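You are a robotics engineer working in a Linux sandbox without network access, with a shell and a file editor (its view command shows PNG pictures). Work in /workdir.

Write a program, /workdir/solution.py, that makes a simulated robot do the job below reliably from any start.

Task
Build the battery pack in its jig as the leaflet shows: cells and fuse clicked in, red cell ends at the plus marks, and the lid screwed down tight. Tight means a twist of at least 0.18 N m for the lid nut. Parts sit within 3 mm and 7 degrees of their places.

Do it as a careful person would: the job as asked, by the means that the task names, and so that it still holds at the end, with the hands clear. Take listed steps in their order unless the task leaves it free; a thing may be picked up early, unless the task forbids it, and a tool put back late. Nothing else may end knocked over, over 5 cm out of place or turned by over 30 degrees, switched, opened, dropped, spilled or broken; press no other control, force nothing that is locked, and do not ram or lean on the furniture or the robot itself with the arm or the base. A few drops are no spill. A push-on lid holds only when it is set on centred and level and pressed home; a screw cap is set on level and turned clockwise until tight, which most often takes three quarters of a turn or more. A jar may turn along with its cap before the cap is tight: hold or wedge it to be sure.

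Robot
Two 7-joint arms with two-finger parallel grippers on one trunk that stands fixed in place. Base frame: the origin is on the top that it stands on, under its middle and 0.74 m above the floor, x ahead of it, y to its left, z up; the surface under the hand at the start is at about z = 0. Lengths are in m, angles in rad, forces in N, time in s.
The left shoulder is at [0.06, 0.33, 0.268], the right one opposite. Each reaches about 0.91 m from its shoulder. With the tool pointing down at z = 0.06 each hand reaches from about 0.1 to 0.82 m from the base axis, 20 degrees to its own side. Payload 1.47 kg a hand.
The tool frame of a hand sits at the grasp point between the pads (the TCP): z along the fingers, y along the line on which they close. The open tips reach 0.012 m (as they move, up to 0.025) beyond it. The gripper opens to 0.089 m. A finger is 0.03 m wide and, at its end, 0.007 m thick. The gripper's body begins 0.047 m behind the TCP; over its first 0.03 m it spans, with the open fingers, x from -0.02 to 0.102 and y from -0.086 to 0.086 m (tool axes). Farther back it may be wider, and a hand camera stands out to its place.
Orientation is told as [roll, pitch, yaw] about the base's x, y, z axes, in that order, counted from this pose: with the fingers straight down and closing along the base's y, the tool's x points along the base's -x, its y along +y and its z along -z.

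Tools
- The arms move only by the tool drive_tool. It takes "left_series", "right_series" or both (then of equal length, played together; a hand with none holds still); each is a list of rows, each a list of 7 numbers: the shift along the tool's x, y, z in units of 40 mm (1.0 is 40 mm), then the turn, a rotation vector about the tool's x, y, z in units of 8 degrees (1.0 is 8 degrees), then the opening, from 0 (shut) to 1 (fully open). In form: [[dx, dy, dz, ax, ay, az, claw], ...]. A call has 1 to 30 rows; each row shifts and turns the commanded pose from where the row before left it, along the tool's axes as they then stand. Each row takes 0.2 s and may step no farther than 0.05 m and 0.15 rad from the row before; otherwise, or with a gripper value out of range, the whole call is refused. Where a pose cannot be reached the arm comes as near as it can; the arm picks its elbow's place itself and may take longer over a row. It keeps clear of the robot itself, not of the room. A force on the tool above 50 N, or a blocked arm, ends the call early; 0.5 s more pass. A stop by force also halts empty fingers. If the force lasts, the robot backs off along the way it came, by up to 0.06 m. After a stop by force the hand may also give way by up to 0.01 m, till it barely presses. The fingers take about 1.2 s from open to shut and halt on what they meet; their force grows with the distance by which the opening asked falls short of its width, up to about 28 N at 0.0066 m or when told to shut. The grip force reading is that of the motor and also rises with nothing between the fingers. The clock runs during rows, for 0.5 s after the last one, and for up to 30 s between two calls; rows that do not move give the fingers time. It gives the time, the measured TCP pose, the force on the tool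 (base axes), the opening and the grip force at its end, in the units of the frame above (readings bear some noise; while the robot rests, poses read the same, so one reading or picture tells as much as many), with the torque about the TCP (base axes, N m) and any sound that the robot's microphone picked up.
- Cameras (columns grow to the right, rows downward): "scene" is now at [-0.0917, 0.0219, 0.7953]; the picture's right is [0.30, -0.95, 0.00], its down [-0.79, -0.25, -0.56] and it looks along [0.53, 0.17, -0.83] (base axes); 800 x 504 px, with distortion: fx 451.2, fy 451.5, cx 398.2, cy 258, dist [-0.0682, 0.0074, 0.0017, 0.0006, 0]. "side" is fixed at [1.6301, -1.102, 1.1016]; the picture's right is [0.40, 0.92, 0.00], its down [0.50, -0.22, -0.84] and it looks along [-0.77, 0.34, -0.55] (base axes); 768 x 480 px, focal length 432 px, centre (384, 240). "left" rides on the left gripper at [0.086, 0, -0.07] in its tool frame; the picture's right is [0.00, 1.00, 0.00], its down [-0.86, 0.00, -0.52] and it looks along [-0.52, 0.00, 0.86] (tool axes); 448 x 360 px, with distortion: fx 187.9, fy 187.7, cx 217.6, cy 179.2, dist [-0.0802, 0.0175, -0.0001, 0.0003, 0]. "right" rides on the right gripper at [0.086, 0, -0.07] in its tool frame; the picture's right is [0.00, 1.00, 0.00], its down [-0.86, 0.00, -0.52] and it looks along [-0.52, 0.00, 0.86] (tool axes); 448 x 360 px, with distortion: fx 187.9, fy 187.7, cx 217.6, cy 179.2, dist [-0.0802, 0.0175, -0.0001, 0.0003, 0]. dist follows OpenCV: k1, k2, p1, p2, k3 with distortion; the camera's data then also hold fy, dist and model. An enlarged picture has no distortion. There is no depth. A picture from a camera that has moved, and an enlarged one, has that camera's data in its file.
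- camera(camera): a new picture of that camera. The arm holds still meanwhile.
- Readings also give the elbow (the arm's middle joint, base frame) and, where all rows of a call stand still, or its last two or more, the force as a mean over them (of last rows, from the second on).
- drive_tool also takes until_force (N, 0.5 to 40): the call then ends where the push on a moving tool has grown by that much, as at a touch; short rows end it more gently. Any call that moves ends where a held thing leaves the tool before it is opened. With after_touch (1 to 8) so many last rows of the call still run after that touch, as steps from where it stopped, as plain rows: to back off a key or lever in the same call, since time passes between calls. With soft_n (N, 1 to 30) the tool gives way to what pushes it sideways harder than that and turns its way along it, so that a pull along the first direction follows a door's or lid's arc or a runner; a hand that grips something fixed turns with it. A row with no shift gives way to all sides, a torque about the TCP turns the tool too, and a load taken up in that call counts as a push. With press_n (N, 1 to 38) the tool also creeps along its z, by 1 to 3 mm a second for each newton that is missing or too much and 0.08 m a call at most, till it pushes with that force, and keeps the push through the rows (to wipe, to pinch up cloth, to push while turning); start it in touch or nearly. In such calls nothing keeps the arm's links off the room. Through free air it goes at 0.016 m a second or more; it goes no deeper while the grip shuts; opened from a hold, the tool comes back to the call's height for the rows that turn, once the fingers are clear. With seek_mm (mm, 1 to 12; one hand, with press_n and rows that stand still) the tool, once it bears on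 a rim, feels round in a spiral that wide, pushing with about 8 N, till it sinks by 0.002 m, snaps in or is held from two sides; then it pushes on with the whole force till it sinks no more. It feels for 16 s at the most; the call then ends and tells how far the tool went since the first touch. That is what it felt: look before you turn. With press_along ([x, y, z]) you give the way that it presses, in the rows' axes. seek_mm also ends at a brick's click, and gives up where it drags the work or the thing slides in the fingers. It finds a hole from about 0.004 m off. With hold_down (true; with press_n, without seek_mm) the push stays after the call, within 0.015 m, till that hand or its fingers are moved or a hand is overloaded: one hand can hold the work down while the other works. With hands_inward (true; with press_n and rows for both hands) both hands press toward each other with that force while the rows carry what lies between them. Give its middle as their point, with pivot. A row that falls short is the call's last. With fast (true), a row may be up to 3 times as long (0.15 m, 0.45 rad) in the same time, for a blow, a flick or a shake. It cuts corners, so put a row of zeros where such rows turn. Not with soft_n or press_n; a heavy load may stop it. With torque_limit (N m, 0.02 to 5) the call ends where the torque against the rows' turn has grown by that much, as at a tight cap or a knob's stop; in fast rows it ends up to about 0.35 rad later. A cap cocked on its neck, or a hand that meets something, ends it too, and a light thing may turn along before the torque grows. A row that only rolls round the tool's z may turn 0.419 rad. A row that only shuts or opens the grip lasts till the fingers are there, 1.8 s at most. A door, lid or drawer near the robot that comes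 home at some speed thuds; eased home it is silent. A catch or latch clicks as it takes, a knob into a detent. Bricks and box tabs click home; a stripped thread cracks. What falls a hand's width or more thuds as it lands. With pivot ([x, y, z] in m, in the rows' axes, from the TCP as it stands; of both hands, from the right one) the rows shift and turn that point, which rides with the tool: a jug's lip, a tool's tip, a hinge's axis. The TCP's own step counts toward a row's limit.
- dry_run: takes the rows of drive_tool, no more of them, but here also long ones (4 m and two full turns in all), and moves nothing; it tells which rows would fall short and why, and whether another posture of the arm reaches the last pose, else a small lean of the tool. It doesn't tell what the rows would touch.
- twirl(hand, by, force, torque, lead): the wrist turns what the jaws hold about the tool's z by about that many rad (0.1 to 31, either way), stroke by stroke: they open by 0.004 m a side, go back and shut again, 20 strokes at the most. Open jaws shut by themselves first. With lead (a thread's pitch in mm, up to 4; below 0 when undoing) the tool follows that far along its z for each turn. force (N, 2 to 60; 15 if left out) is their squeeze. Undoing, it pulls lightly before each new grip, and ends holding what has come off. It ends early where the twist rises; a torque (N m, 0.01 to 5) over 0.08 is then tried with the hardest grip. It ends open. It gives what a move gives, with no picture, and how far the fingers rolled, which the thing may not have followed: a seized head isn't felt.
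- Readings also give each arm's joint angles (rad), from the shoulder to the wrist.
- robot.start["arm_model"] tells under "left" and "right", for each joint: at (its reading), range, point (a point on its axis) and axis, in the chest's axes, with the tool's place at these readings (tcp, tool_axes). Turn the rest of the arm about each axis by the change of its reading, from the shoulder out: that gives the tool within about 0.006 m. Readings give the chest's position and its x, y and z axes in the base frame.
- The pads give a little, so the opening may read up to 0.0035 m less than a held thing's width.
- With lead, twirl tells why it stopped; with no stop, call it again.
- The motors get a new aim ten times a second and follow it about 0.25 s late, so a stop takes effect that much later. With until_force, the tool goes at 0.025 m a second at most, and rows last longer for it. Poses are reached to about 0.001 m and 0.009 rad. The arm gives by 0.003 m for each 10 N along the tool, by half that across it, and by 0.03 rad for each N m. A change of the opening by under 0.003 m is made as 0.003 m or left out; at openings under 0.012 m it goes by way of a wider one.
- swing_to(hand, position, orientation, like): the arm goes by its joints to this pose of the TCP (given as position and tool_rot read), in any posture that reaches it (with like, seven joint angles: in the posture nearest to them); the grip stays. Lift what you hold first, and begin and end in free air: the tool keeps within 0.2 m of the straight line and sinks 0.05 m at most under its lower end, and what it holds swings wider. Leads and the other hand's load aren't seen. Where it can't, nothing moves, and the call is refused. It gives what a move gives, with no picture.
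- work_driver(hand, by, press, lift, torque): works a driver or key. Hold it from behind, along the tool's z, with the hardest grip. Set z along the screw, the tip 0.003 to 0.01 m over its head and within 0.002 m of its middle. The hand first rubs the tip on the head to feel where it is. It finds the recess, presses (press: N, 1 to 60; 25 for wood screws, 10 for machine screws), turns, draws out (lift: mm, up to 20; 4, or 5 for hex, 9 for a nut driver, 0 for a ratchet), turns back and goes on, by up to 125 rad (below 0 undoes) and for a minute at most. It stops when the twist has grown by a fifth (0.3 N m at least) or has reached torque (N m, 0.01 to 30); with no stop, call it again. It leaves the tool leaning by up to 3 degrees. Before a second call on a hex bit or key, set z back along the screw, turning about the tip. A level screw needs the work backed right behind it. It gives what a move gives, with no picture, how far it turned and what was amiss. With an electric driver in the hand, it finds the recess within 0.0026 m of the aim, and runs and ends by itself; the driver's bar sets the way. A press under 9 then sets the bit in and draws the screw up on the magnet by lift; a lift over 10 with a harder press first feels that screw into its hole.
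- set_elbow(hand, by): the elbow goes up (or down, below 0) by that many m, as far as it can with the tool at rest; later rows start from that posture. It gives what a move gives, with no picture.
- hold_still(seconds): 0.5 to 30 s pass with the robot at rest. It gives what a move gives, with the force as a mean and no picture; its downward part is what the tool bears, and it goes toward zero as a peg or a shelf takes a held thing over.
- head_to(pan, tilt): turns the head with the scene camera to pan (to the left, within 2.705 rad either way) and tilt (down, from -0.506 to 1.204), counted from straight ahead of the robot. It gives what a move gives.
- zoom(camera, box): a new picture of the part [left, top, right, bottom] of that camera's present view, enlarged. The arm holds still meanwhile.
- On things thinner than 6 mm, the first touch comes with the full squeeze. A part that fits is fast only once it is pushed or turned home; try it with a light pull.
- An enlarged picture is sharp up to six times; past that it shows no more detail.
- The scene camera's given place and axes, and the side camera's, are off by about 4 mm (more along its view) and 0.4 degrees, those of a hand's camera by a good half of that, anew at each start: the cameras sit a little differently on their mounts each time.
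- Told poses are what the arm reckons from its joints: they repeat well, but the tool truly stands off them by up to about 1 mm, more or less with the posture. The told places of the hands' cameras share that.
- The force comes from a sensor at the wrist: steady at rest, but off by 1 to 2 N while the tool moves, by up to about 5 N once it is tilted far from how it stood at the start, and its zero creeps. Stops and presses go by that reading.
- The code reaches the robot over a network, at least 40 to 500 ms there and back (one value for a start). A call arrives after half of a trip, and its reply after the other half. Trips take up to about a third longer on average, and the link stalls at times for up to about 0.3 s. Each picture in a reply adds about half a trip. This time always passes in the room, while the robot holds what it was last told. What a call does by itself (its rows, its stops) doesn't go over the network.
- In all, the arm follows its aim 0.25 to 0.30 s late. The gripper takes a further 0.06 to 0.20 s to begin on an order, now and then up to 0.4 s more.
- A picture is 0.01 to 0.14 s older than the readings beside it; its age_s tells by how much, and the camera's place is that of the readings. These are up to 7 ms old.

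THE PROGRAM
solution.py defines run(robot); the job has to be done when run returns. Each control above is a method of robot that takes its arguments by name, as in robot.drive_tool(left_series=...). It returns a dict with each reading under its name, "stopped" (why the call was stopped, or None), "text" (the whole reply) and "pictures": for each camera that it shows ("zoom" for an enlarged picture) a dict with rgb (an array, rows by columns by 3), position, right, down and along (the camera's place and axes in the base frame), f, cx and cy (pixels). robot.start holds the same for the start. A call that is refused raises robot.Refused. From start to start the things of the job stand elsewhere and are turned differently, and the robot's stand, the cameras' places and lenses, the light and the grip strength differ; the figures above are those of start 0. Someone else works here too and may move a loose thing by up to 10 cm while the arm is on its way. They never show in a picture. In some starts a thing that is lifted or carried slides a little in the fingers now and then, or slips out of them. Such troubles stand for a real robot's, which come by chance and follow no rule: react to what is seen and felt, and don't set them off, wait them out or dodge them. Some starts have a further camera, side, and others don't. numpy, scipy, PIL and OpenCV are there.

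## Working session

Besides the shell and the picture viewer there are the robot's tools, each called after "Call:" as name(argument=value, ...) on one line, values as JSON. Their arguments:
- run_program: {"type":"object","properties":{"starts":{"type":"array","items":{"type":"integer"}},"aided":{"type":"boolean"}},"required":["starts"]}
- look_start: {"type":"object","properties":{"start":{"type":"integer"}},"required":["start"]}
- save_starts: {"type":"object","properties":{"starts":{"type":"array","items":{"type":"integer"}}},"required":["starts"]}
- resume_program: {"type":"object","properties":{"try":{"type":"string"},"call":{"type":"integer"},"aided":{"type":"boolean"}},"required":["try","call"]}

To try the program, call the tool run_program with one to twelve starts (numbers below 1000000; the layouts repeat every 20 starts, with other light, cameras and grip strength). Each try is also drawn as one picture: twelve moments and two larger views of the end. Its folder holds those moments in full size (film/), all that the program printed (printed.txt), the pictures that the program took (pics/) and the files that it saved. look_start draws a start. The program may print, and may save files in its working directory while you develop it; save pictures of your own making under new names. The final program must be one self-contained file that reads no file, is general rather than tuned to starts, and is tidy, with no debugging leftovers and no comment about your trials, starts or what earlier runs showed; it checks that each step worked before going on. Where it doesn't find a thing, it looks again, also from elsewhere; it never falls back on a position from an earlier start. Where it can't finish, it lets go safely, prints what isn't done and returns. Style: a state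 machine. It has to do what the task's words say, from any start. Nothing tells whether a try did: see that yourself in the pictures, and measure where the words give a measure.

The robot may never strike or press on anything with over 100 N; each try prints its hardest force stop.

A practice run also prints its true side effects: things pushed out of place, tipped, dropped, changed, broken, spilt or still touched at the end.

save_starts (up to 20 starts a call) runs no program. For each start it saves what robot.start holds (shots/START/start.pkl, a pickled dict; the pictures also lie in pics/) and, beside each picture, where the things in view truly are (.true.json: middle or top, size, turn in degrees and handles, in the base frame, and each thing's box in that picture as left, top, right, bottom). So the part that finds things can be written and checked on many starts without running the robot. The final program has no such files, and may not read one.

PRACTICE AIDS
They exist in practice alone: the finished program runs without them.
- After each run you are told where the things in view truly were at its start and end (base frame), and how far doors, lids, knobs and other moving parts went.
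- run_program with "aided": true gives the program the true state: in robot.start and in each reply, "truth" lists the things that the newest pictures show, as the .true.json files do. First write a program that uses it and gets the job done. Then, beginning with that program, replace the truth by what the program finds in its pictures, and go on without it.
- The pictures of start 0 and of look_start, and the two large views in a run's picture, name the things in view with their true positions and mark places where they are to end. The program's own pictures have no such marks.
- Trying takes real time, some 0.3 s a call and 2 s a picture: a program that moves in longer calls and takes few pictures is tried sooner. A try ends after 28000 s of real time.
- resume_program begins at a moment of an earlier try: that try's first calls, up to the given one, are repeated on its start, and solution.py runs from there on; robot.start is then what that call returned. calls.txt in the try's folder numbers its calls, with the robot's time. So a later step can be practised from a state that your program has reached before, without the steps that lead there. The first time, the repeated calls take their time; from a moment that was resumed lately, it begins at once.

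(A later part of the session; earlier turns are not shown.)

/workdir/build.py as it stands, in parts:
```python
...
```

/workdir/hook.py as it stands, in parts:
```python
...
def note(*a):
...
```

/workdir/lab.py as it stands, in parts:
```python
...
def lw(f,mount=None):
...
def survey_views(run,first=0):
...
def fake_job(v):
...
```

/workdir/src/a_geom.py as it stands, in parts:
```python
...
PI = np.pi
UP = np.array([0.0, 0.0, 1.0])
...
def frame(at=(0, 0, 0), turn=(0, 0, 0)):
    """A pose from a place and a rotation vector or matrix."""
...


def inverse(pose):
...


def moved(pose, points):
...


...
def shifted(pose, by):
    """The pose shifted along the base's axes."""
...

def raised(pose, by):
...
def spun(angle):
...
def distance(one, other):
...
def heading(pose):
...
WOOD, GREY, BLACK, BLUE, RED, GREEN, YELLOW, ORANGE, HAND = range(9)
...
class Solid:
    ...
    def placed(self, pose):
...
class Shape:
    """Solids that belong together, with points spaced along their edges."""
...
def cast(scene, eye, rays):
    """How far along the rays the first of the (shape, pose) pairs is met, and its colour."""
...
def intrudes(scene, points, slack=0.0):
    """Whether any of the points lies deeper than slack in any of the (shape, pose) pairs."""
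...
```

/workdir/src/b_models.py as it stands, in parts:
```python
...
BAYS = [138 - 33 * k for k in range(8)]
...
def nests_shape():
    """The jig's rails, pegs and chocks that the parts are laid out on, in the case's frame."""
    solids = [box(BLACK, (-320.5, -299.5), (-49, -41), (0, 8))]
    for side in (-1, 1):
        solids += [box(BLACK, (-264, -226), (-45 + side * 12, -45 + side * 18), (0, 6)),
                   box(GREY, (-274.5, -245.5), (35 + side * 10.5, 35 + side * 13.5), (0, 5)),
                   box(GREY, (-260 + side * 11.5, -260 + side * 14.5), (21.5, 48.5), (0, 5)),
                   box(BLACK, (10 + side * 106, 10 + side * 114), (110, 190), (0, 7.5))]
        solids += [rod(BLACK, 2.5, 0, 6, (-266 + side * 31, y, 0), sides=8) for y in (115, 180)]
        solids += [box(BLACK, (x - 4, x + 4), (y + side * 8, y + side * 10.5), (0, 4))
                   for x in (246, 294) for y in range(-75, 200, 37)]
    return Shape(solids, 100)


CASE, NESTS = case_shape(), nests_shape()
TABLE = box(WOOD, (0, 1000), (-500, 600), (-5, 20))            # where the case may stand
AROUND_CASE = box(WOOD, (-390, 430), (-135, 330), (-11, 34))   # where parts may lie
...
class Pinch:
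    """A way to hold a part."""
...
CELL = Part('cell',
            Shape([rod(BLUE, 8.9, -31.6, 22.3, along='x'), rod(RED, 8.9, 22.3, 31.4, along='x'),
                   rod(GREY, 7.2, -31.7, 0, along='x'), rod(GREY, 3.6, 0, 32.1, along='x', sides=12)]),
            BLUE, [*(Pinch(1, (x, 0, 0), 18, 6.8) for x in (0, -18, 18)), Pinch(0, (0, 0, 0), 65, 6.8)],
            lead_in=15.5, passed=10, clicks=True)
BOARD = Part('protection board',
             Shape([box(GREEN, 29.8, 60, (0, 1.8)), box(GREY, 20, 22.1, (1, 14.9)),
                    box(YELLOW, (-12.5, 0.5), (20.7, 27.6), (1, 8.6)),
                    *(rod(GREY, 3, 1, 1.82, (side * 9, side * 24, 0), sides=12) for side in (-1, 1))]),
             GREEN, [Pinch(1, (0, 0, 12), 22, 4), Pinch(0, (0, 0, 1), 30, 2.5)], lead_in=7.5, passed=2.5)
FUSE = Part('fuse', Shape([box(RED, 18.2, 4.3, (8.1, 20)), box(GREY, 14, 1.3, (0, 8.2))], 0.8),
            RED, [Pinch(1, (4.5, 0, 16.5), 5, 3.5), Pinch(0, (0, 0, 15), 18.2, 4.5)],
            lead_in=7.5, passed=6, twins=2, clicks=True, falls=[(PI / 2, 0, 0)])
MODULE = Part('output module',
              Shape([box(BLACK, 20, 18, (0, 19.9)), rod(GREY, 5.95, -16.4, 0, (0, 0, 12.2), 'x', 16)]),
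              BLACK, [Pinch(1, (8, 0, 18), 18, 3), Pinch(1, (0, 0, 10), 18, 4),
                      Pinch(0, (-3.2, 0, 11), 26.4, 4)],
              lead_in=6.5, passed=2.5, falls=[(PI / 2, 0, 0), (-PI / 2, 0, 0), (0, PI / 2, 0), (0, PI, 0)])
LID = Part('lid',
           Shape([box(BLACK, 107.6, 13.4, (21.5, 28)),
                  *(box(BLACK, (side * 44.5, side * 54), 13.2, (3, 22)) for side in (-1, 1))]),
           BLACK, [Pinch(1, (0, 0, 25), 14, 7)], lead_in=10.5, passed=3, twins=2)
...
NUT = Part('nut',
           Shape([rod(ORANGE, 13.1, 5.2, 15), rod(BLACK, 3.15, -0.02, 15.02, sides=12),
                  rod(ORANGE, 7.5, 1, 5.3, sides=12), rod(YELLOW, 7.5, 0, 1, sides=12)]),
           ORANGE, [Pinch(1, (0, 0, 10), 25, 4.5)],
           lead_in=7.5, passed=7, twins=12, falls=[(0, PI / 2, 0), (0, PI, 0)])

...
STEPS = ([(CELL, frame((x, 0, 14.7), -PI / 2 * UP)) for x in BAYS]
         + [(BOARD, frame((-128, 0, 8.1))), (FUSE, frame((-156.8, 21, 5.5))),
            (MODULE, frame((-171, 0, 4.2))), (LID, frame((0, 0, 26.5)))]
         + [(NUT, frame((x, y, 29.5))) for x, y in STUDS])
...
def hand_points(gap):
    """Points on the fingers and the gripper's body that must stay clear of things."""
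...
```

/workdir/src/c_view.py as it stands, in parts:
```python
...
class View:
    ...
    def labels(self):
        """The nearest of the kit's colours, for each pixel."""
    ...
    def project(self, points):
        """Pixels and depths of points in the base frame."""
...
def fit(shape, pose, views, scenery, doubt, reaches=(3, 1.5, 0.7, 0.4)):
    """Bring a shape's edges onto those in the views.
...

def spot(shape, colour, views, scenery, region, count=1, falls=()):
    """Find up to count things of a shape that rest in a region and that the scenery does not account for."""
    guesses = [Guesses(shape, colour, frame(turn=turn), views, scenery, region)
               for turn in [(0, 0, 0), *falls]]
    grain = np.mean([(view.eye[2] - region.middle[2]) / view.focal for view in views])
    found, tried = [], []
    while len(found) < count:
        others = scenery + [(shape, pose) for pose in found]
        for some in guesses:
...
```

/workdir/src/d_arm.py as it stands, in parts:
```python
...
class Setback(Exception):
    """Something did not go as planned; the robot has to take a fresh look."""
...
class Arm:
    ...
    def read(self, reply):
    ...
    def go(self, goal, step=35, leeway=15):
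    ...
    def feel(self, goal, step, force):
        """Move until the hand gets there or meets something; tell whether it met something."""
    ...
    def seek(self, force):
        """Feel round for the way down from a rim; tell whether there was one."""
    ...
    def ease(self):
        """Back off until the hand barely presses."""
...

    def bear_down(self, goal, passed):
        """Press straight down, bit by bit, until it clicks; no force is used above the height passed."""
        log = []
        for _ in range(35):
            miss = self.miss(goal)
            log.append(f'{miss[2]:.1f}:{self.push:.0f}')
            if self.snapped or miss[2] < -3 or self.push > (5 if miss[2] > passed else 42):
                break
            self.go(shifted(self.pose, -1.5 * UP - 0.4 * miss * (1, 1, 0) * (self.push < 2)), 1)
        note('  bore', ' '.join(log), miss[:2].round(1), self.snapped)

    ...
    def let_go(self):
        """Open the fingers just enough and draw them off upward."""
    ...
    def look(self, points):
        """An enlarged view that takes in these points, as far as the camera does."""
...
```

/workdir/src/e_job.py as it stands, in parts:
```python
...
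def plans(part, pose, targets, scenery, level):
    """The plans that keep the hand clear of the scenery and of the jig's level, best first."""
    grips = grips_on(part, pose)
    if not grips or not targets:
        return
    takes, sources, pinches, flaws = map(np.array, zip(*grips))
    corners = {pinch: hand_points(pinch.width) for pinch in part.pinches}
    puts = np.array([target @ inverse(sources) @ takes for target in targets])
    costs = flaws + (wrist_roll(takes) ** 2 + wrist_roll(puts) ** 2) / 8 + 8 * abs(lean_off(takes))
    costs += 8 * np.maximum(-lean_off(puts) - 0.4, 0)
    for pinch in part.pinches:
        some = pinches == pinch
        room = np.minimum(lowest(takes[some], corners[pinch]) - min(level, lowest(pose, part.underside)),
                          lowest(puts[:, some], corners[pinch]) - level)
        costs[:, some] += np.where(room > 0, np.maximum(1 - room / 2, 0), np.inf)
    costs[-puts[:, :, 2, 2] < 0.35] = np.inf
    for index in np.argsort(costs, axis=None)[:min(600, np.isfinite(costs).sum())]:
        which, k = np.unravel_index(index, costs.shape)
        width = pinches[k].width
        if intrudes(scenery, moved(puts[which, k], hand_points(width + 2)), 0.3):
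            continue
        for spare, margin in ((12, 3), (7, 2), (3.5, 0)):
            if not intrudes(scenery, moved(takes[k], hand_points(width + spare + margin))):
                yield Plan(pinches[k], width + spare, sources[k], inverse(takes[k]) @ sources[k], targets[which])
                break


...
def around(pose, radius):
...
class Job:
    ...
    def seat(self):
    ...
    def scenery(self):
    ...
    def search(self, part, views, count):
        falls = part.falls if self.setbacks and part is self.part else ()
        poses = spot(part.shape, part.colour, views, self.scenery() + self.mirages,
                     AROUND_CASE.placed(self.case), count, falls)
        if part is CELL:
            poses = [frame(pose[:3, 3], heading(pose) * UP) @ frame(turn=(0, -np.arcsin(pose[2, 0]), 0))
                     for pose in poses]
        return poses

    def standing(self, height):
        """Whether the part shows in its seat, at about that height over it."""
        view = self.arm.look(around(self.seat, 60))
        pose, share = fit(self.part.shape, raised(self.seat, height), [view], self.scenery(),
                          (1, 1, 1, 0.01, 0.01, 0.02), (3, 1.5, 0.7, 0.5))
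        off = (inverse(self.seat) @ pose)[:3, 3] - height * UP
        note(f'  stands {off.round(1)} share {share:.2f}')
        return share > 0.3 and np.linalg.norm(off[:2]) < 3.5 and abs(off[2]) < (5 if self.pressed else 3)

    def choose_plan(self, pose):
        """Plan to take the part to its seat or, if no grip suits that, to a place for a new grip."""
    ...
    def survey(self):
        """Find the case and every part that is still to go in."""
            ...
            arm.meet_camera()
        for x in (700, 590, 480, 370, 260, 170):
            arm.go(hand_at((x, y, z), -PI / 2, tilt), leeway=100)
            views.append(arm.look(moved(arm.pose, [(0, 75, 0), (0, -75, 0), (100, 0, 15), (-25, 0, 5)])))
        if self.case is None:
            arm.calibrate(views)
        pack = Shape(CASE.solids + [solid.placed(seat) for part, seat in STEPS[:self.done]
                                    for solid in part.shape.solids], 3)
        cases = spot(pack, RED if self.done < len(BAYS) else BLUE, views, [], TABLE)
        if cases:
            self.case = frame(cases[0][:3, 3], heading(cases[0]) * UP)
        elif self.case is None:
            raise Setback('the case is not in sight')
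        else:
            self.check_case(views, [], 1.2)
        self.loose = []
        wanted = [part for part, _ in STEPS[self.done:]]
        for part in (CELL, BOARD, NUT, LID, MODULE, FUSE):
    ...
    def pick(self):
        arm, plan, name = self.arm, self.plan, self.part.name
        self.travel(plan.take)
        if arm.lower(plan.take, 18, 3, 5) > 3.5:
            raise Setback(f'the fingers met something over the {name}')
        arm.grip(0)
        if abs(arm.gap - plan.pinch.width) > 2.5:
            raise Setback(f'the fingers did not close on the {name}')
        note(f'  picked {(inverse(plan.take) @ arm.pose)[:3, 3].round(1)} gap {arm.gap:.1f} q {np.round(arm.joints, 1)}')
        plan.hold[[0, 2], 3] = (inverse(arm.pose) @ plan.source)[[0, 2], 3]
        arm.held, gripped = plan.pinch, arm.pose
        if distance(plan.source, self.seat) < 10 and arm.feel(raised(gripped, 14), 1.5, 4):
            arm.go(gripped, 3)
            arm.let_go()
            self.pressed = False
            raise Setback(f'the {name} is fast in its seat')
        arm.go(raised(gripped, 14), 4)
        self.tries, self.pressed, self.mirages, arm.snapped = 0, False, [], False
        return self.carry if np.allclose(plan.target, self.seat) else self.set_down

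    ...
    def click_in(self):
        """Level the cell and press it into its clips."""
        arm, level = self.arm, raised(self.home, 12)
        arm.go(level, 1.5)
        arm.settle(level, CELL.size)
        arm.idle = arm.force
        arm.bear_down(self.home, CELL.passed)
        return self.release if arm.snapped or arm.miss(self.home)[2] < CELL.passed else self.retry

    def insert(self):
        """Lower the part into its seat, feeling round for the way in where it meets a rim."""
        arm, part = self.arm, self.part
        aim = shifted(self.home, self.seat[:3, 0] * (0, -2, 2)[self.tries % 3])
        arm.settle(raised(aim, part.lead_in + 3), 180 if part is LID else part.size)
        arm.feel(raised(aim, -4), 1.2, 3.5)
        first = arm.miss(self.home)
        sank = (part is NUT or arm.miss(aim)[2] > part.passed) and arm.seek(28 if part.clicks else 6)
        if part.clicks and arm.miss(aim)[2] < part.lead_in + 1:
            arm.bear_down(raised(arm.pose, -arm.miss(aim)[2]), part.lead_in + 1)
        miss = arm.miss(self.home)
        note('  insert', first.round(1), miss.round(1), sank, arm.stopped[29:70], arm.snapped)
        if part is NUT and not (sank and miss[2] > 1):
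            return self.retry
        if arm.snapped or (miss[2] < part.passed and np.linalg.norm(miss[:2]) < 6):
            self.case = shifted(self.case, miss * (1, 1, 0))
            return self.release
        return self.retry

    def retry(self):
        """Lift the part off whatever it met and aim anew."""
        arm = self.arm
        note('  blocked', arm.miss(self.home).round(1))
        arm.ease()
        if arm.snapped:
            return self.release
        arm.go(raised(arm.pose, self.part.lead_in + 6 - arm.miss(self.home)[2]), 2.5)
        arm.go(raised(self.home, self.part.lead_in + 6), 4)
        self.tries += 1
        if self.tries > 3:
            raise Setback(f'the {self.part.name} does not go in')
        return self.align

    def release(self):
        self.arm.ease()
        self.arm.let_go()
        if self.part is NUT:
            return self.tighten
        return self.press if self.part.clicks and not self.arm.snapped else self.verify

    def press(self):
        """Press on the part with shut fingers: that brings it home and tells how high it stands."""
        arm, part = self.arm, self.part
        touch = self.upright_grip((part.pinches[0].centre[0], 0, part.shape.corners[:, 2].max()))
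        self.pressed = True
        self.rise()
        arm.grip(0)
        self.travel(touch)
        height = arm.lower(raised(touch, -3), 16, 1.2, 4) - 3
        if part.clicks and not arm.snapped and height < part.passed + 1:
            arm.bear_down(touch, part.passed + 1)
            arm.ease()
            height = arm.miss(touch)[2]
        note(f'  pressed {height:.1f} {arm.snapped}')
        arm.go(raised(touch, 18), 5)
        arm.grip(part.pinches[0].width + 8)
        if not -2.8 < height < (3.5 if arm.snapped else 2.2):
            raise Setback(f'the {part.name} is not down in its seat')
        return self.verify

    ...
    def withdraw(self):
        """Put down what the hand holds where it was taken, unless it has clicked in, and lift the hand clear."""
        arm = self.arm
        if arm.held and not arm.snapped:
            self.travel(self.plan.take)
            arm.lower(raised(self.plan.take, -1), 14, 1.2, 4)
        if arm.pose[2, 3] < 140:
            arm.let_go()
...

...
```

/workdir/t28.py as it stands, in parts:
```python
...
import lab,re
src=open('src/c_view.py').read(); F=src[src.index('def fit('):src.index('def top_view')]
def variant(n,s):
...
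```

```bash
cd /workdir && cat x_resume.py t14.py t24.py
```

```text
# resume helper: restore what the job knew
import base64
def BEFORE(job):
    p=pickle.loads(base64.b64decode(KNOWN)); arm=job.arm; names={q.name:q for q,_ in STEPS}
    job.state_name='resume'; arm.meet_camera(); arm.mount,arm.balance=p['mount'],p['balance']; arm.opening=arm.gap
    job.case,job.done=p['case'],p['done']+SKIP; job.loose=[(names[n],q) for n,q in p['loose']]
    job.setbacks=p.get('setbacks',0); job.nests={names[n]:q for n,q in p.get('nests',{}).items()}
    job.plan=Plan(job.part.pinches[p.get('pinch') or 0],30,p['source'],p['hold'],job.seat if p['case'] is not None else None)
    if HELD: arm.held=job.plan.pinch; arm.opening=0
    job.prepare=getattr(job,FIRST)
from lab import *
import lab
for r in sys.argv[1:]:
    vs=survey_views('runs/'+r); print(r); t=time.time()
    c=spot(CASE,RED,vs,[],TABLE)[0]; c=frame(c[:3,3],heading(c)*UP); sc=[(CASE,c),(NESTS,c)]
    lab.note=print
    for p,n in ((CELL,8),(BOARD,1),(NUT,4),(LID,1),(MODULE,1),(FUSE,1)):
        if p is CELL: lab.note=lambda *a:0
        else: lab.note=print
        f=spot(p.shape,p.colour,vs,sc,AROUND_CASE.placed(c),n); sc+=[(p.shape,q) for q in f]
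        if p is CELL: print('  cells',len(f),np.array([q[2,3] for q in f]))
    print(time.time()-t)
from lab import *
ims=[]
M0=frame((217.1,185.2,8.5))
def crop(v,pose,shape,r=26,S=400):
    c=moved(pose,shape.corners).mean(0); px,d=v.project(c); h=r*v.focal/d; k=S/(2*h)
    A=np.array([[k,0,S/2-k*px[0]],[0,k,S/2-k*px[1]]]); im=cv2.warpAffine(np.clip(255*(v.rgb/255)**0.6,0,255).astype(np.uint8),A,(S,S),flags=cv2.INTER_CUBIC)
    for s in shape.solids:
        for a,b,*_ in s.edges[:(12 if len(s.edges)==12 else None)]:
            if _[2]: continue
            p,q=(v.project(moved(pose,np.array([a,b])))[0]*k+A[:,2]).round().astype(int); cv2.line(im,tuple(map(int,p)),tuple(map(int,q)),(0,255,0),1)
    return im
fs=sorted(glob.glob('runs/022_start1/out/*s11*.pkl'))+sorted(glob.glob('runs/022_start2/out/*s11*.pkl'))[:3]
for f in fs:
    v=lw(f); j=fake_job(v)
    pose=M0 if 'approach' in f else v.tool@v.p['hold'] if 'align' in f else j.seat
    ims.append(crop(v,pose,MODULE.shape,S=310))
for v in survey_views('runs/022_start6')[3:]+survey_views('runs/022_start1')[4:]: ims.append(crop(v,M0,MODULE.shape,S=310))
sheet(ims,4)
```

```bash
cd /workdir && cp -r src tmp/src_027 && python3 - <<'E'
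p='src/c_view.py'; s=open(p).read()
s=s.replace('''def spot(shape, colour''','''def likeness(shape, poses, views, scenery):
    """For each of some rival poses, how much of the views' colours it explains, in square mm."""
    corners = np.concatenate([moved(pose, shape.corners) for pose in poses])
    areas = np.zeros(len(poses))
    for view in views:
        pixels, depth = view.project(corners)
        low, high = np.clip((pixels.min(0), pixels.max(0)), 0, view.size - 1)
        x, y = (axis.ravel().round().astype(int) for axis in np.meshgrid(*np.linspace(low, high, 50).T))
        rays, patch = view.rays(np.c_[x, y]), np.prod((high - low) * depth.mean() / view.focal) / len(x)
        areas += [patch * np.sum(cast([(shape, pose)] + view.hand + scenery, view.eye, rays)[1] == view.labels[y, x])
                  for pose in poses]
    return areas


def quarter_turns(shape, pose):
    """The pose and those that a look-alike turn of the shape's main solid about the vertical gives."""
    middle = frame(moved(pose, shape.solids[0].middle))
    return [middle @ spun(k * PI / 2) @ inverse(middle) @ pose for k in range(4)]


def spot(shape, colour''')
open(p,'w').write(s)
E
cat > t30.py <<'E'
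from lab import *
import lab
lab.note=lambda *a:0
for r in sorted(glob.glob('runs/027_*')+glob.glob('runs/026_*')):
    print('==',r)
    for step,part in ((2,CELL),(9,BOARD),(11,MODULE)):
        fs=sorted(glob.glob(f'{r}/out/*_s{step}_approach.pkl'))[:2]
        vs=[lw(f) for f in fs]; j=fake_job(vs[0]); t=time.time()
        q=spot(part.shape,part.colour,vs,j.scenery(),AROUND_CASE.placed(j.case))[0]
        t=time.time(); a=likeness(part.shape,quarter_turns(part.shape,q),vs,j.scenery())
        v=lw(sorted(glob.glob(f'{r}/out/*_s{step}_verify.pkl'))[0]); j=fake_job(v)
        p,sh=fit(part.shape,j.seat,[v],j.scenery(),(1,1,1,.01,.01,.02),(3,1.5,.7,.5))
        b=likeness(part.shape,quarter_turns(part.shape,p),[v],j.scenery())
        print(part.name[:6],np.degrees(heading(q)).round(),(a-a[0]).round()[1:],'seat',(b-b[0]).round()[1:],round(time.time()-t,1))
E
python3 t30.py
```

```text
== runs/026_start3
cell 0.0 [-2329.  -518. -2384.] seat [-800. -215. -882.] 0.1
protec 0.0 [-2376.  -385. -2319.] seat [-1030.  -195.  -998.] 0.1
output 0.0 [-194. -261. -178.] seat [ -3. -87.  -8.] 0.2
== runs/026_start5
cell 1.0 [-2195.  -494. -2300.] seat [ -914.  -154. -1039.] 0.1
protec 0.0 [-2376.  -371. -2315.] seat [-760. -148. -723.] 0.1
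output 1.0 [-147. -242. -146.] seat [  24. -101.   22.] 0.1
== runs/027_start10
cell 0.0 [-2398.  -530. -2442.] seat [-812. -191. -908.] 0.1
protec 0.0 [-2408.  -409. -2340.] seat [-901. -175. -866.] 0.2
output 0.0 [-162. -123. -170.] seat [ -17. -102.  -15.] 0.1
== runs/027_start11
cell 0.0 [-2381.  -521. -2472.] seat [-819. -198. -908.] 0.1
protec 0.0 [-2409.  -421. -2353.] seat [-875. -165. -846.] 0.2
output 0.0 [-157. -222. -161.] seat [  14. -102.   14.] 0.1
== runs/027_start12
cell -180.0 [-2283.  -550. -2153.] seat [-847. -129. -999.] 0.1
protec 0.0 [-2317.  -373. -2249.] seat [-823. -165. -810.] 0.2
output -179.0 [ 81. 218.  84.] seat [46. 34. 46.] 0.1
== runs/027_start13
cell 0.0 [-2405.  -488. -2453.] seat [-813. -185. -886.] 0.1
protec 0.0 [-2420.  -402. -2351.] seat [-899. -172. -880.] 0.2
output 0.0 [-186. -216. -205.] seat [ -7. -84.  -8.] 0.1
== runs/027_start14
cell 0.0 [-2347.  -561. -2391.] seat [-798. -195. -913.] 0.1
protec 0.0 [-2314.  -382. -2261.] seat [-797. -171. -766.] 0.2
output 0.0 [-180. -264. -181.] seat [  9. -83.  10.] 0.1
== runs/027_start15
cell -0.0 [-2488.  -509. -2521.] seat [-785. -189. -867.] 0.1
protec 0.0 [-2340.  -402. -2285.] seat [-859. -165. -839.] 0.2
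output 0.0 [-182. -263. -182.] seat [ -6. -85.  -6.] 0.1
== runs/027_start8
cell 180.0 [-2608.  -597. -2402.] seat [-866. -132. -964.] 0.1
protec -0.0 [-2356.  -371. -2301.] seat [-860. -165. -846.] 0.2
output -179.0 [ 57. 206. 101.] seat [84. 57. 84.] 0.1
== runs/027_start9
cell 180.0 [-2396.  -575. -2269.] seat [ -907.  -144. -1017.] 0.1
protec -0.0 [-2372.  -388. -2312.] seat [-903. -172. -873.] 0.2
output -0.0 [-190. -270. -189.] seat [  1. -83.   0.] 0.1
```

```bash
cd /workdir && python3 - <<'E'
import re
def sub(p,a,b):
    s=open(p).read(); assert s.count(a)==1,(p,a,s.count(a)); open(p,'w').write(s.replace(a,b))
s=open('src/c_view.py').read()
i,j=s.index('def likeness('),s.index('def spot(')
s=s[:i]+'''def facing(shape, pose, views, scenery, ways):
    """The pose or, if that explains the colours clearly better, the pose turned to another of so many ways."""
    middle = frame(moved(pose, shape.solids[0].middle))
    rivals = [pose] + [middle @ spun(2 * PI * k / ways) @ inverse(middle) @ pose for k in range(1, ways)]
    corners = np.concatenate([moved(rival, shape.corners) for rival in rivals])
    areas = np.r_[20.0, np.zeros(ways - 1)]
    for view in views:
        pixels, depth = view.project(corners)
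        low, high = np.clip((pixels.min(0), pixels.max(0)), 0, view.size - 1)
        x, y = (axis.ravel().round().astype(int) for axis in np.meshgrid(*np.linspace(low, high, 50).T))
        rays, area = view.rays(np.c_[x, y]), np.prod((high - low) * depth.mean() / view.focal)
        for k, rival in enumerate(rivals):
            colours = cast([(shape, rival)] + view.hand + scenery, view.eye, rays)[1]
            areas[k] += area * np.mean(colours == view.labels[y, x])
    return rivals[areas.argmax()]


'''+s[j:]
open('src/c_view.py','w').write(s)

E_='src/e_job.py'; D='src/d_arm.py'
sub(E_,'''                     AROUND_CASE.placed(self.case), count, falls)
''','''                     AROUND_CASE.placed(self.case), count, falls)
        if part.twins == 1:
            poses = [facing(part.shape, pose, views, self.scenery(), 4) for pose in poses]
''')
sub(E_,'''        view = self.arm.look(around(self.seat, 60))
        pose, share = fit(self.part.shape, raised(self.seat, height), [view], self.scenery(),
                          (1, 1, 1, 0.01, 0.01, 0.02), (3, 1.5, 0.7, 0.5))
        off = (inverse(self.seat) @ pose)[:3, 3] - height * UP
        note(f'  stands {off.round(1)} share {share:.2f}')
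        return share > 0.3 and np.linalg.norm(off[:2]) < 3.5 and abs(off[2]) < (5 if self.pressed else 3)
''','''        part, views = self.part, [self.arm.look(around(self.seat, 60))]
        pose, share = fit(part.shape, raised(self.seat, height), views, self.scenery(),
                          (1, 1, 1, 0.01, 0.01, 0.02), (3, 1.5, 0.7, 0.5))
        off = (inverse(self.seat) @ pose)[:3, 3] - height * UP
        note(f'  stands {off.round(1)} share {share:.2f}')
        if part.twins == 1 and facing(part.shape, pose, views, self.scenery(), 2) is not pose:
            raise Setback(f'the {part.name} is the wrong way round')
        return share > 0.3 and np.linalg.norm(off[:2]) < 3.5 and abs(off[2]) < (5 if self.pressed else 3)
''')
sub(E_,'''        if intrudes(scenery, moved(puts[which, k], hand_points(width + 2)), 0.3):
            continue
''','''        shut = hand_points(width + 2)
        if intrudes(scenery, np.r_[moved(puts[which, k], shut), moved(takes[k], shut)], 0.3):
            continue
''')
sub(D,'''    def bear_down(self, goal, passed):
        """Press straight down, bit by bit, until it clicks; no force is used above the height passed."""
''','''    def comes_free(self, weight=0.0):
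        """Lift the held part a little; if it drags something along, put it back."""
        start = self.pose
        self.go(raised(start, 4), 2)
        note(f'  pull {self.push:.2f}')
        if self.push > -1.2 - weight:
            return True
        self.go(start, 2)
        return False

    def bear_down(self, goal, passed, gently):
        """Press straight down, bit by bit, until it clicks; above the height passed, only that gently."""
''')
sub(D,"self.push > (5 if miss[2] > passed else 42)","self.push > (gently if miss[2] > passed else 36)")
sub(E_,"arm.bear_down(self.home, CELL.passed)","arm.bear_down(self.home, CELL.passed, 5)")
sub(E_,"arm.bear_down(touch, part.passed + 1)","arm.bear_down(touch, part.passed + 1, 5)")
s=open(E_).read()
i,j=s.index('        first = arm.miss(self.home)'),s.index('    def release(self)')
s=s[:i]+'''        first = arm.miss(self.home)
        met = first[2]
        sank = met > part.passed and arm.seek(28 if part.clicks else 6)
        if part.clicks and arm.miss(aim)[2] < part.lead_in + 1:
            arm.bear_down(raised(arm.pose, -arm.miss(aim)[2]), met - 0.5, 20)
        miss = arm.miss(self.home)
        note('  insert', first.round(1), miss.round(1), sank, arm.stopped[29:70], arm.snapped)
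        if part is NUT:
            caught = 1.5 < miss[2] < (part.lead_in if sank else part.passed + 0.8)
        else:
            caught = arm.snapped or miss[2] < part.passed
        if not caught:
            return self.retry
        self.case = shifted(self.case, miss * (1, 1, 0))
        return self.release

    def retry(self):
        """Lift the part off whatever it met and aim anew; what sticks is taken to be in its seat."""
        arm = self.arm
        note('  blocked', arm.miss(self.home).round(1))
        arm.ease()
        if arm.snapped or not arm.comes_free():
            return self.release
        arm.go(raised(arm.pose, self.part.lead_in + 6 - arm.miss(self.home)[2]), 2.5)
        arm.go(raised(self.home, self.part.lead_in + 6), 4)
        self.tries += 1
        if self.tries > 3:
            raise Setback(f'the {self.part.name} does not go in')
        return self.align

'''+s[j:]
open(E_,'w').write(s)
sub('src/b_models.py',"lead_in=7.5, passed=7, twins=12","lead_in=7.5, passed=5.2, twins=12")
sub('src/b_models.py',"lead_in=7.5, passed=6, twins=2","lead_in=7.5, passed=4.5, twins=2")
E
python3 mkres.py runs/027_start12/out/056_s13_align.pkl retry 0 1
cat > tmp/x.py <<'E'
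_B=BEFORE
def BEFORE(job):
    _B(job); arm=job.arm; note('force',arm.force, arm.pose[:3,3])
    p0=arm.pose
    for k in range(9):
        arm.go(raised(arm.pose,1.5),1.5); note(k,(arm.pose-p0)[:3,3].round(1),arm.force)
    job.prepare=lambda:None
E
python3 build.py tmp/res.py tmp/x.py
```

```text
1466 lines
```

Call:
resume_program(try="027_start12", call=661)

```text
start 12: the program ran to its end; ended at 855 s after 10 calls; force stops 0; side effects: bp nut2 is still touched; picture: runs/028_start12/film.png
truly, at the start (base frame, m): protection board middle [0.232, 0.105, 0.023], turned 180.0 degrees; output module middle [0.213, 0.185, 0.019], turned -180.0 degrees; battery case lid middle [0.487, 0.3, 0.031], turned -180.0 degrees; pack cell middle [0.747, 0.334, 0.017], turned -90.0 degrees; pack cell middle [0.747, 0.297, 0.017], turned 90.0 degrees; pack cell middle [0.747, 0.26, 0.017], turned 90.0 degrees; pack cell middle [0.747, 0.223, 0.017], turned -90.0 degrees; pack cell middle [0.747, 0.186, 0.017], turned 90.0 degrees; pack cell middle [0.747, 0.149, 0.017], turned -90.0 degrees; pack cell middle [0.747, 0.112, 0.017], turned -90.0 degrees; pack cell middle [0.747, 0.075, 0.017], turned 90.0 degrees; pack fuse middle [0.167, 0.105, 0.02], turned -180.0 degrees; lid nut middle [0.242, 0.33, 0.016], turned -180.0 degrees; lid nut middle [0.18, 0.33, 0.016], turned -180.0 degrees; lid nut middle [0.242, 0.265, 0.016], turned -180.0 degrees; lid nut middle [0.18, 0.265, 0.016], turned -180.0 degrees
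truly, at the end (base frame, m): protection board middle [0.346, 0.151, 0.03], turned 180.0 degrees; output module middle [0.306, 0.151, 0.029], turned 0.0 degrees; battery case lid middle [0.475, 0.151, 0.054], turned 180.0 degrees; pack cell middle [0.381, 0.151, 0.029], turned 180.0 degrees; pack cell middle [0.414, 0.151, 0.028], turned 180.0 degrees; pack cell middle [0.447, 0.151, 0.027], turned 180.0 degrees; pack cell middle [0.513, 0.151, 0.027], turned 180.0 degrees; pack cell middle [0.579, 0.151, 0.025], turned -180.0 degrees; pack cell middle [0.612, 0.151, 0.025], turned -180.0 degrees; pack cell middle [0.546, 0.151, 0.026], turned 180.0 degrees; pack cell middle [0.48, 0.151, 0.027], turned 180.0 degrees; pack fuse middle [0.317, 0.172, 0.031], turned -179.0 degrees; lid nut middle [0.24, 0.331, 0.016], turned 180.0 degrees; lid nut middle [0.178, 0.331, 0.016], turned 180.0 degrees; lid nut middle [0.298, 0.185, 0.057], turned 155.0 degrees; lid nut middle [0.177, 0.266, 0.016], turned 180.0 degrees
clock 854.9 calls 10 pictures 0
```

```bash
cd /workdir && cat runs/028_start12/log.txt
```

```text
force [ 8.4 -0.3  7.2] [306.6 184.1  72.2]
0 [0.1 0.  0. ] [ 9.2 -1.   4.4]
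1 [0.1 0.  0. ] [11.2 -3.1 -1.7]
2 [-0.3  0.2  0.1] [11.3 -3.3 -3.9]
3 [-1.3  0.7  0.8] [ 9.5 -1.3 -4.8]
4 [-2.4  0.7  1.5] [ 9.3 -0.8 -7.2]
5 [-2.4  0.7  2.6] [ 8.9 -1.1 -7.3]
6 [-2.4  0.5  4.9] [ 7.3 -1.7 -7.3]
7 [-2.5  0.5  6. ] [ 7.4 -1.6 -7.3]
8 [-2.2  0.5  7.2] [ 7.  -1.7 -6.7]
```

```bash
cd /workdir && python3 - <<'E'
def sub(p,a,b):
    s=open(p).read(); assert s.count(a)==1,(p,a,s.count(a)); open(p,'w').write(s.replace(a,b))
E_='src/e_job.py'; D='src/d_arm.py'
sub(D,'''    def comes_free(self, weight=0.0):
        """Lift the held part a little; if it drags something along, put it back."""
        start = self.pose
        self.go(raised(start, 4), 2)
        note(f'  pull {self.push:.2f}')
        if self.push > -1.2 - weight:
            return True
''','''    def comes_free(self):
        """Lift the held part a little; if it drags something along, put it back."""
        self.ease()
        start = self.pose
        self.go(raised(start, 4), 2)
        note(f'  pull {self.push:.2f}')
        if self.push > -2.5:
            return True
''')
sub(E_,'''        arm.ease()
        if arm.snapped or not arm.comes_free():
''','''        if arm.snapped or not arm.comes_free():
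''')
sub(E_,'''        if distance(plan.source, self.seat) < 10 and arm.feel(raised(gripped, 14), 1.5, 4):
            arm.go(gripped, 3)
            arm.let_go()
''','''        if distance(plan.source, self.seat) < 10 and not arm.comes_free():
            arm.let_go()
''')
sub(E_,'''        arm.go(raised(gripped, 14), 4)
''','''        arm.go(raised(gripped, 14), 4)
        note(f'  weighs {arm.push:.2f}')
''')
sub(E_,'''        """Put down what the hand holds where it was taken, unless it has clicked in, and lift the hand clear."""
        arm = self.arm
        if arm.held and not arm.snapped:
''','''        """Put what the hand holds back where it was taken, unless it is fast, and lift the hand clear."""
        arm = self.arm
        if arm.held and not arm.snapped and (distance(arm.pose, self.home) > 12 or arm.comes_free()):
''')
E
cat > t31.py <<'E'
from lab import *
for r,firsts in (('027_start12',(6,12,18,24)),('027_start10',(30,36))):
  print(r,len(glob.glob(f'runs/{r}/out/*survey.pkl')))
  for first in firsts:
    vs=survey_views('runs/'+r,first)
    if not vs: continue
    done=vs[0].p['done']; print(' first',first,'done',done)
    pack=Shape(CASE.solids+[solid.placed(seat) for part,seat in STEPS[:done] for solid in part.shape.solids],3)
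    for col in (BLUE,BLACK):
        t=time.time(); print('  ',col,[q[:3,3] for q in spot(pack,col,vs,[],TABLE)],time.time()-t)
E
python3 t31.py
```

```text
027_start12 30
 first 6 done 12
  spot 3 score 0.41 share 0.38 at [453.4 160.8  12.2] [-0.  0. -3.]
  spot 3 score 0.24 share 0.23 at [453.1 159.6  11.7] [-0.  0. -3.]
  spot 3 score 0.15 share 0.25 at [453.9 160.2   9.6] [-0.  0. -3.]
   3 [] 39.16370987892151
  spot 2 score 0.47 share 0.38 at [453.4 160.9  12.6] [-0.  0. -3.]
  spot 2 score 0.43 share 0.38 at [453.3 160.8  12.2] [-0.  0. -3.]
  spot 2 score 0.30 share 0.38 at [453.4 160.9  12.6] [-0.  0. -3.]
  spot 2 score 0.28 share 0.42 at [453.2 160.8  12.6] [-0.  1. -3.]
  spot 2 score 0.23 share 0.37 at [453.5 160.8  11.9] [-0.  0. -3.]
   2 [array([453.4 , 160.89,  12.63])] 33.457457542419434
 first 12 done 12
   3 [] 26.89655089378357
  spot 2 score 0.46 share 0.38 at [453.2 160.6  11.7] [ 0.  0. -3.]
  spot 2 score 0.34 share 0.38 at [453.2 160.5  11.4] [ 0.  0. -3.]
  spot 2 score 0.34 share 0.47 at [453.1 160.9  12.6] [-0.  1. -3.]
  spot 2 score 0.25 share 0.38 at [453.2 160.5  11.5] [ 0.  0. -3.]
  spot 2 score 0.25 share 0.47 at [453.1 160.9  12.6] [-0.  1. -3.]
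   2 [array([453.24, 160.6 ,  11.72])] 31.108104705810547
 first 18 done 12
  spot 3 score 0.47 share 0.43 at [453.3 160.8  13.6] [-0.  0. -3.]
  spot 3 score 0.30 share 0.42 at [453.2 160.8  13.2] [-0.  0. -3.]
  spot 3 score 0.24 share 0.43 at [453.4 160.8  13.7] [-0.  0. -3.]
  spot 3 score 0.23 share 0.42 at [453.3 160.8  12.7] [-0.  0. -3.]
  spot 3 score 0.21 share 0.47 at [453.2 160.8  13.1] [-0.  1. -3.]
   3 [array([453.3 , 160.82,  13.58])] 44.222984790802
  spot 2 score 0.45 share 0.43 at [453.3 160.8  13.6] [-0.  0. -3.]
  spot 2 score 0.38 share 0.43 at [453.2 160.8  13.2] [-0.  0. -3.]
  spot 2 score 0.27 share 0.42 at [453.2 160.8  12.6] [-0.  0. -3.]
  spot 2 score 0.24 share 0.43 at [453.4 160.8  13.5] [-0.  0. -3.]
  spot 2 score 0.19 share 0.42 at [453.1 160.8  12.7] [-0.  0. -3.]
   2 [array([453.3 , 160.82,  13.57])] 45.385215044021606
 first 24 done 12
  spot 3 score 0.29 share 0.39 at [453.8 161.8  12.2] [ 0.  0. -5.]
  spot 3 score 0.21 share 0.40 at [453.9 162.   12.7] [ 0.  0. -5.]
   3 [] 35.2586772441864
  spot 2 score 0.45 share 0.39 at [453.8 162.   12.4] [ 0.  0. -5.]
  spot 2 score 0.35 share 0.39 at [453.8 161.9  12.1] [ 0.  0. -5.]
  spot 2 score 0.32 share 0.39 at [453.8 161.9  12.3] [ 0.  0. -5.]
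  spot 2 score 0.21 share 0.48 at [453.7 162.   12.4] [ 0.  1. -5.]
  spot 2 score 0.19 share 0.47 at [453.7 161.9  12.3] [ 0.  1. -5.]
   2 [array([453.84, 161.98,  12.37])] 37.46237540245056
027_start10 30
```

```bash
cd /workdir && python3 - <<'E'
def sub(p,a,b):
    s=open(p).read(); assert s.count(a)==1,(p,a,s.count(a)); open(p,'w').write(s.replace(a,b))
E_='src/e_job.py'; B='src/b_models.py'
sub(E_,"""        cases = spot(pack, RED if self.done < len(BAYS) else BLUE, views, [], TABLE)
""","""        shown = [part.colour for part in (LID, CELL) if STEPS_OF[part] <= self.done] + [RED]
        cases = spot(pack, shown[0], views, [], TABLE)
""")
s=open(E_).read()
s=s.replace("""        shown = [part.colour for part in (LID, CELL) if STEPS_OF[part] <= self.done] + [RED]
        cases = spot(pack, shown[0], views, [], TABLE)
""","""        cases = spot(pack, {CELL: RED, NUT: BLACK}.get(self.part, BLUE), views, [], TABLE)
""")
open(E_,'w').write(s)
sub(B,"Pinch(1, (4.5, 0, 16.5), 5, 3.5)","Pinch(1, (4.5, 0, 16.5), 5, 2.4)")
sub(B,"(-49, -41), (0, 8))","(-49, -41), (0, 9.5))")
E
cat > t32.py <<'E'
from lab import *
import lab
for r in sorted(glob.glob('runs/027_*')):
    fs=sorted(glob.glob(f'{r}/out/*_s10_approach.pkl'))[:2]
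    vs=[lw(f) for f in fs]; j=fake_job(vs[0]); j.setbacks=0
    q=j.search(FUSE,vs,1)[0]; j.choose_plan(q)
E
python3 t32.py; python3 build.py MAX_REC=5
```

```text
  spot 4 score 0.84 share 0.74 at [167.  105.2   8.5] [-0. -0.  0.]
  plan to [320. 172.  14.] pinch 0 open 17 hold [-7.2  0.  13.8] z [ 0.17  0.   -0.99] [ 0.17  0.   -0.99]
  spot 4 score 0.89 share 0.84 at [167.8 105.9  10.6] [   0.    0. -179.]
  plan to [320. 173.  14.] pinch 0 open 17 hold [-7.2  0.  13.8] z [ 0.17  0.   -0.99] [ 0.17  0.   -0.99]
  spot 4 score 0.84 share 0.74 at [167.2 104.8   9.5] [  -0.   -0. -180.]
  plan to [321. 172.  14.] pinch 0 open 17 hold [-7.2  0.  13.8] z [ 0.17  0.   -0.99] [ 0.17  0.   -0.99]
  spot 4 score 0.88 share 0.63 at [167.1 105.5   8.5] [ 0.  0. -0.]
  plan to [321. 172.  14.] pinch 0 open 17 hold [-7.2  0.  13.8] z [ 0.17 -0.   -0.99] [ 0.17 -0.   -0.99]
  spot 4 score 0.77 share 0.77 at [166.1 104.9   8.6] [  0.   0. 179.]
  plan to [321. 171.  14.] pinch 0 open 17 hold [-7.2  0.  13.8] z [ 0.17 -0.   -0.99] [ 0.17  0.   -0.99]
  spot 4 score 0.92 share 0.74 at [166.4 105.2   8.6] [ 0.  0. -1.]
  plan to [320. 172.  14.] pinch 0 open 17 hold [-7.2  0.  13.8] z [ 0.17 -0.   -0.99] [ 0.17  0.   -0.99]
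  spot 4 score 0.82 share 0.94 at [167.2 105.4  11.2] [ 0. -0.  0.]
  plan to [321. 172.  14.] pinch 0 open 17 hold [-7.2  0.  13.8] z [ 0.17  0.   -0.99] [ 0.17 -0.   -0.99]
  spot 4 score 0.83 share 0.75 at [167.  105.7  10.8] [ 0. -0.  0.]
  plan to [320. 173.  14.] pinch 0 open 17 hold [-7.2  0.  13.8] z [ 0.17  0.   -0.99] [ 0.17  0.   -0.99]
1443 lines
```

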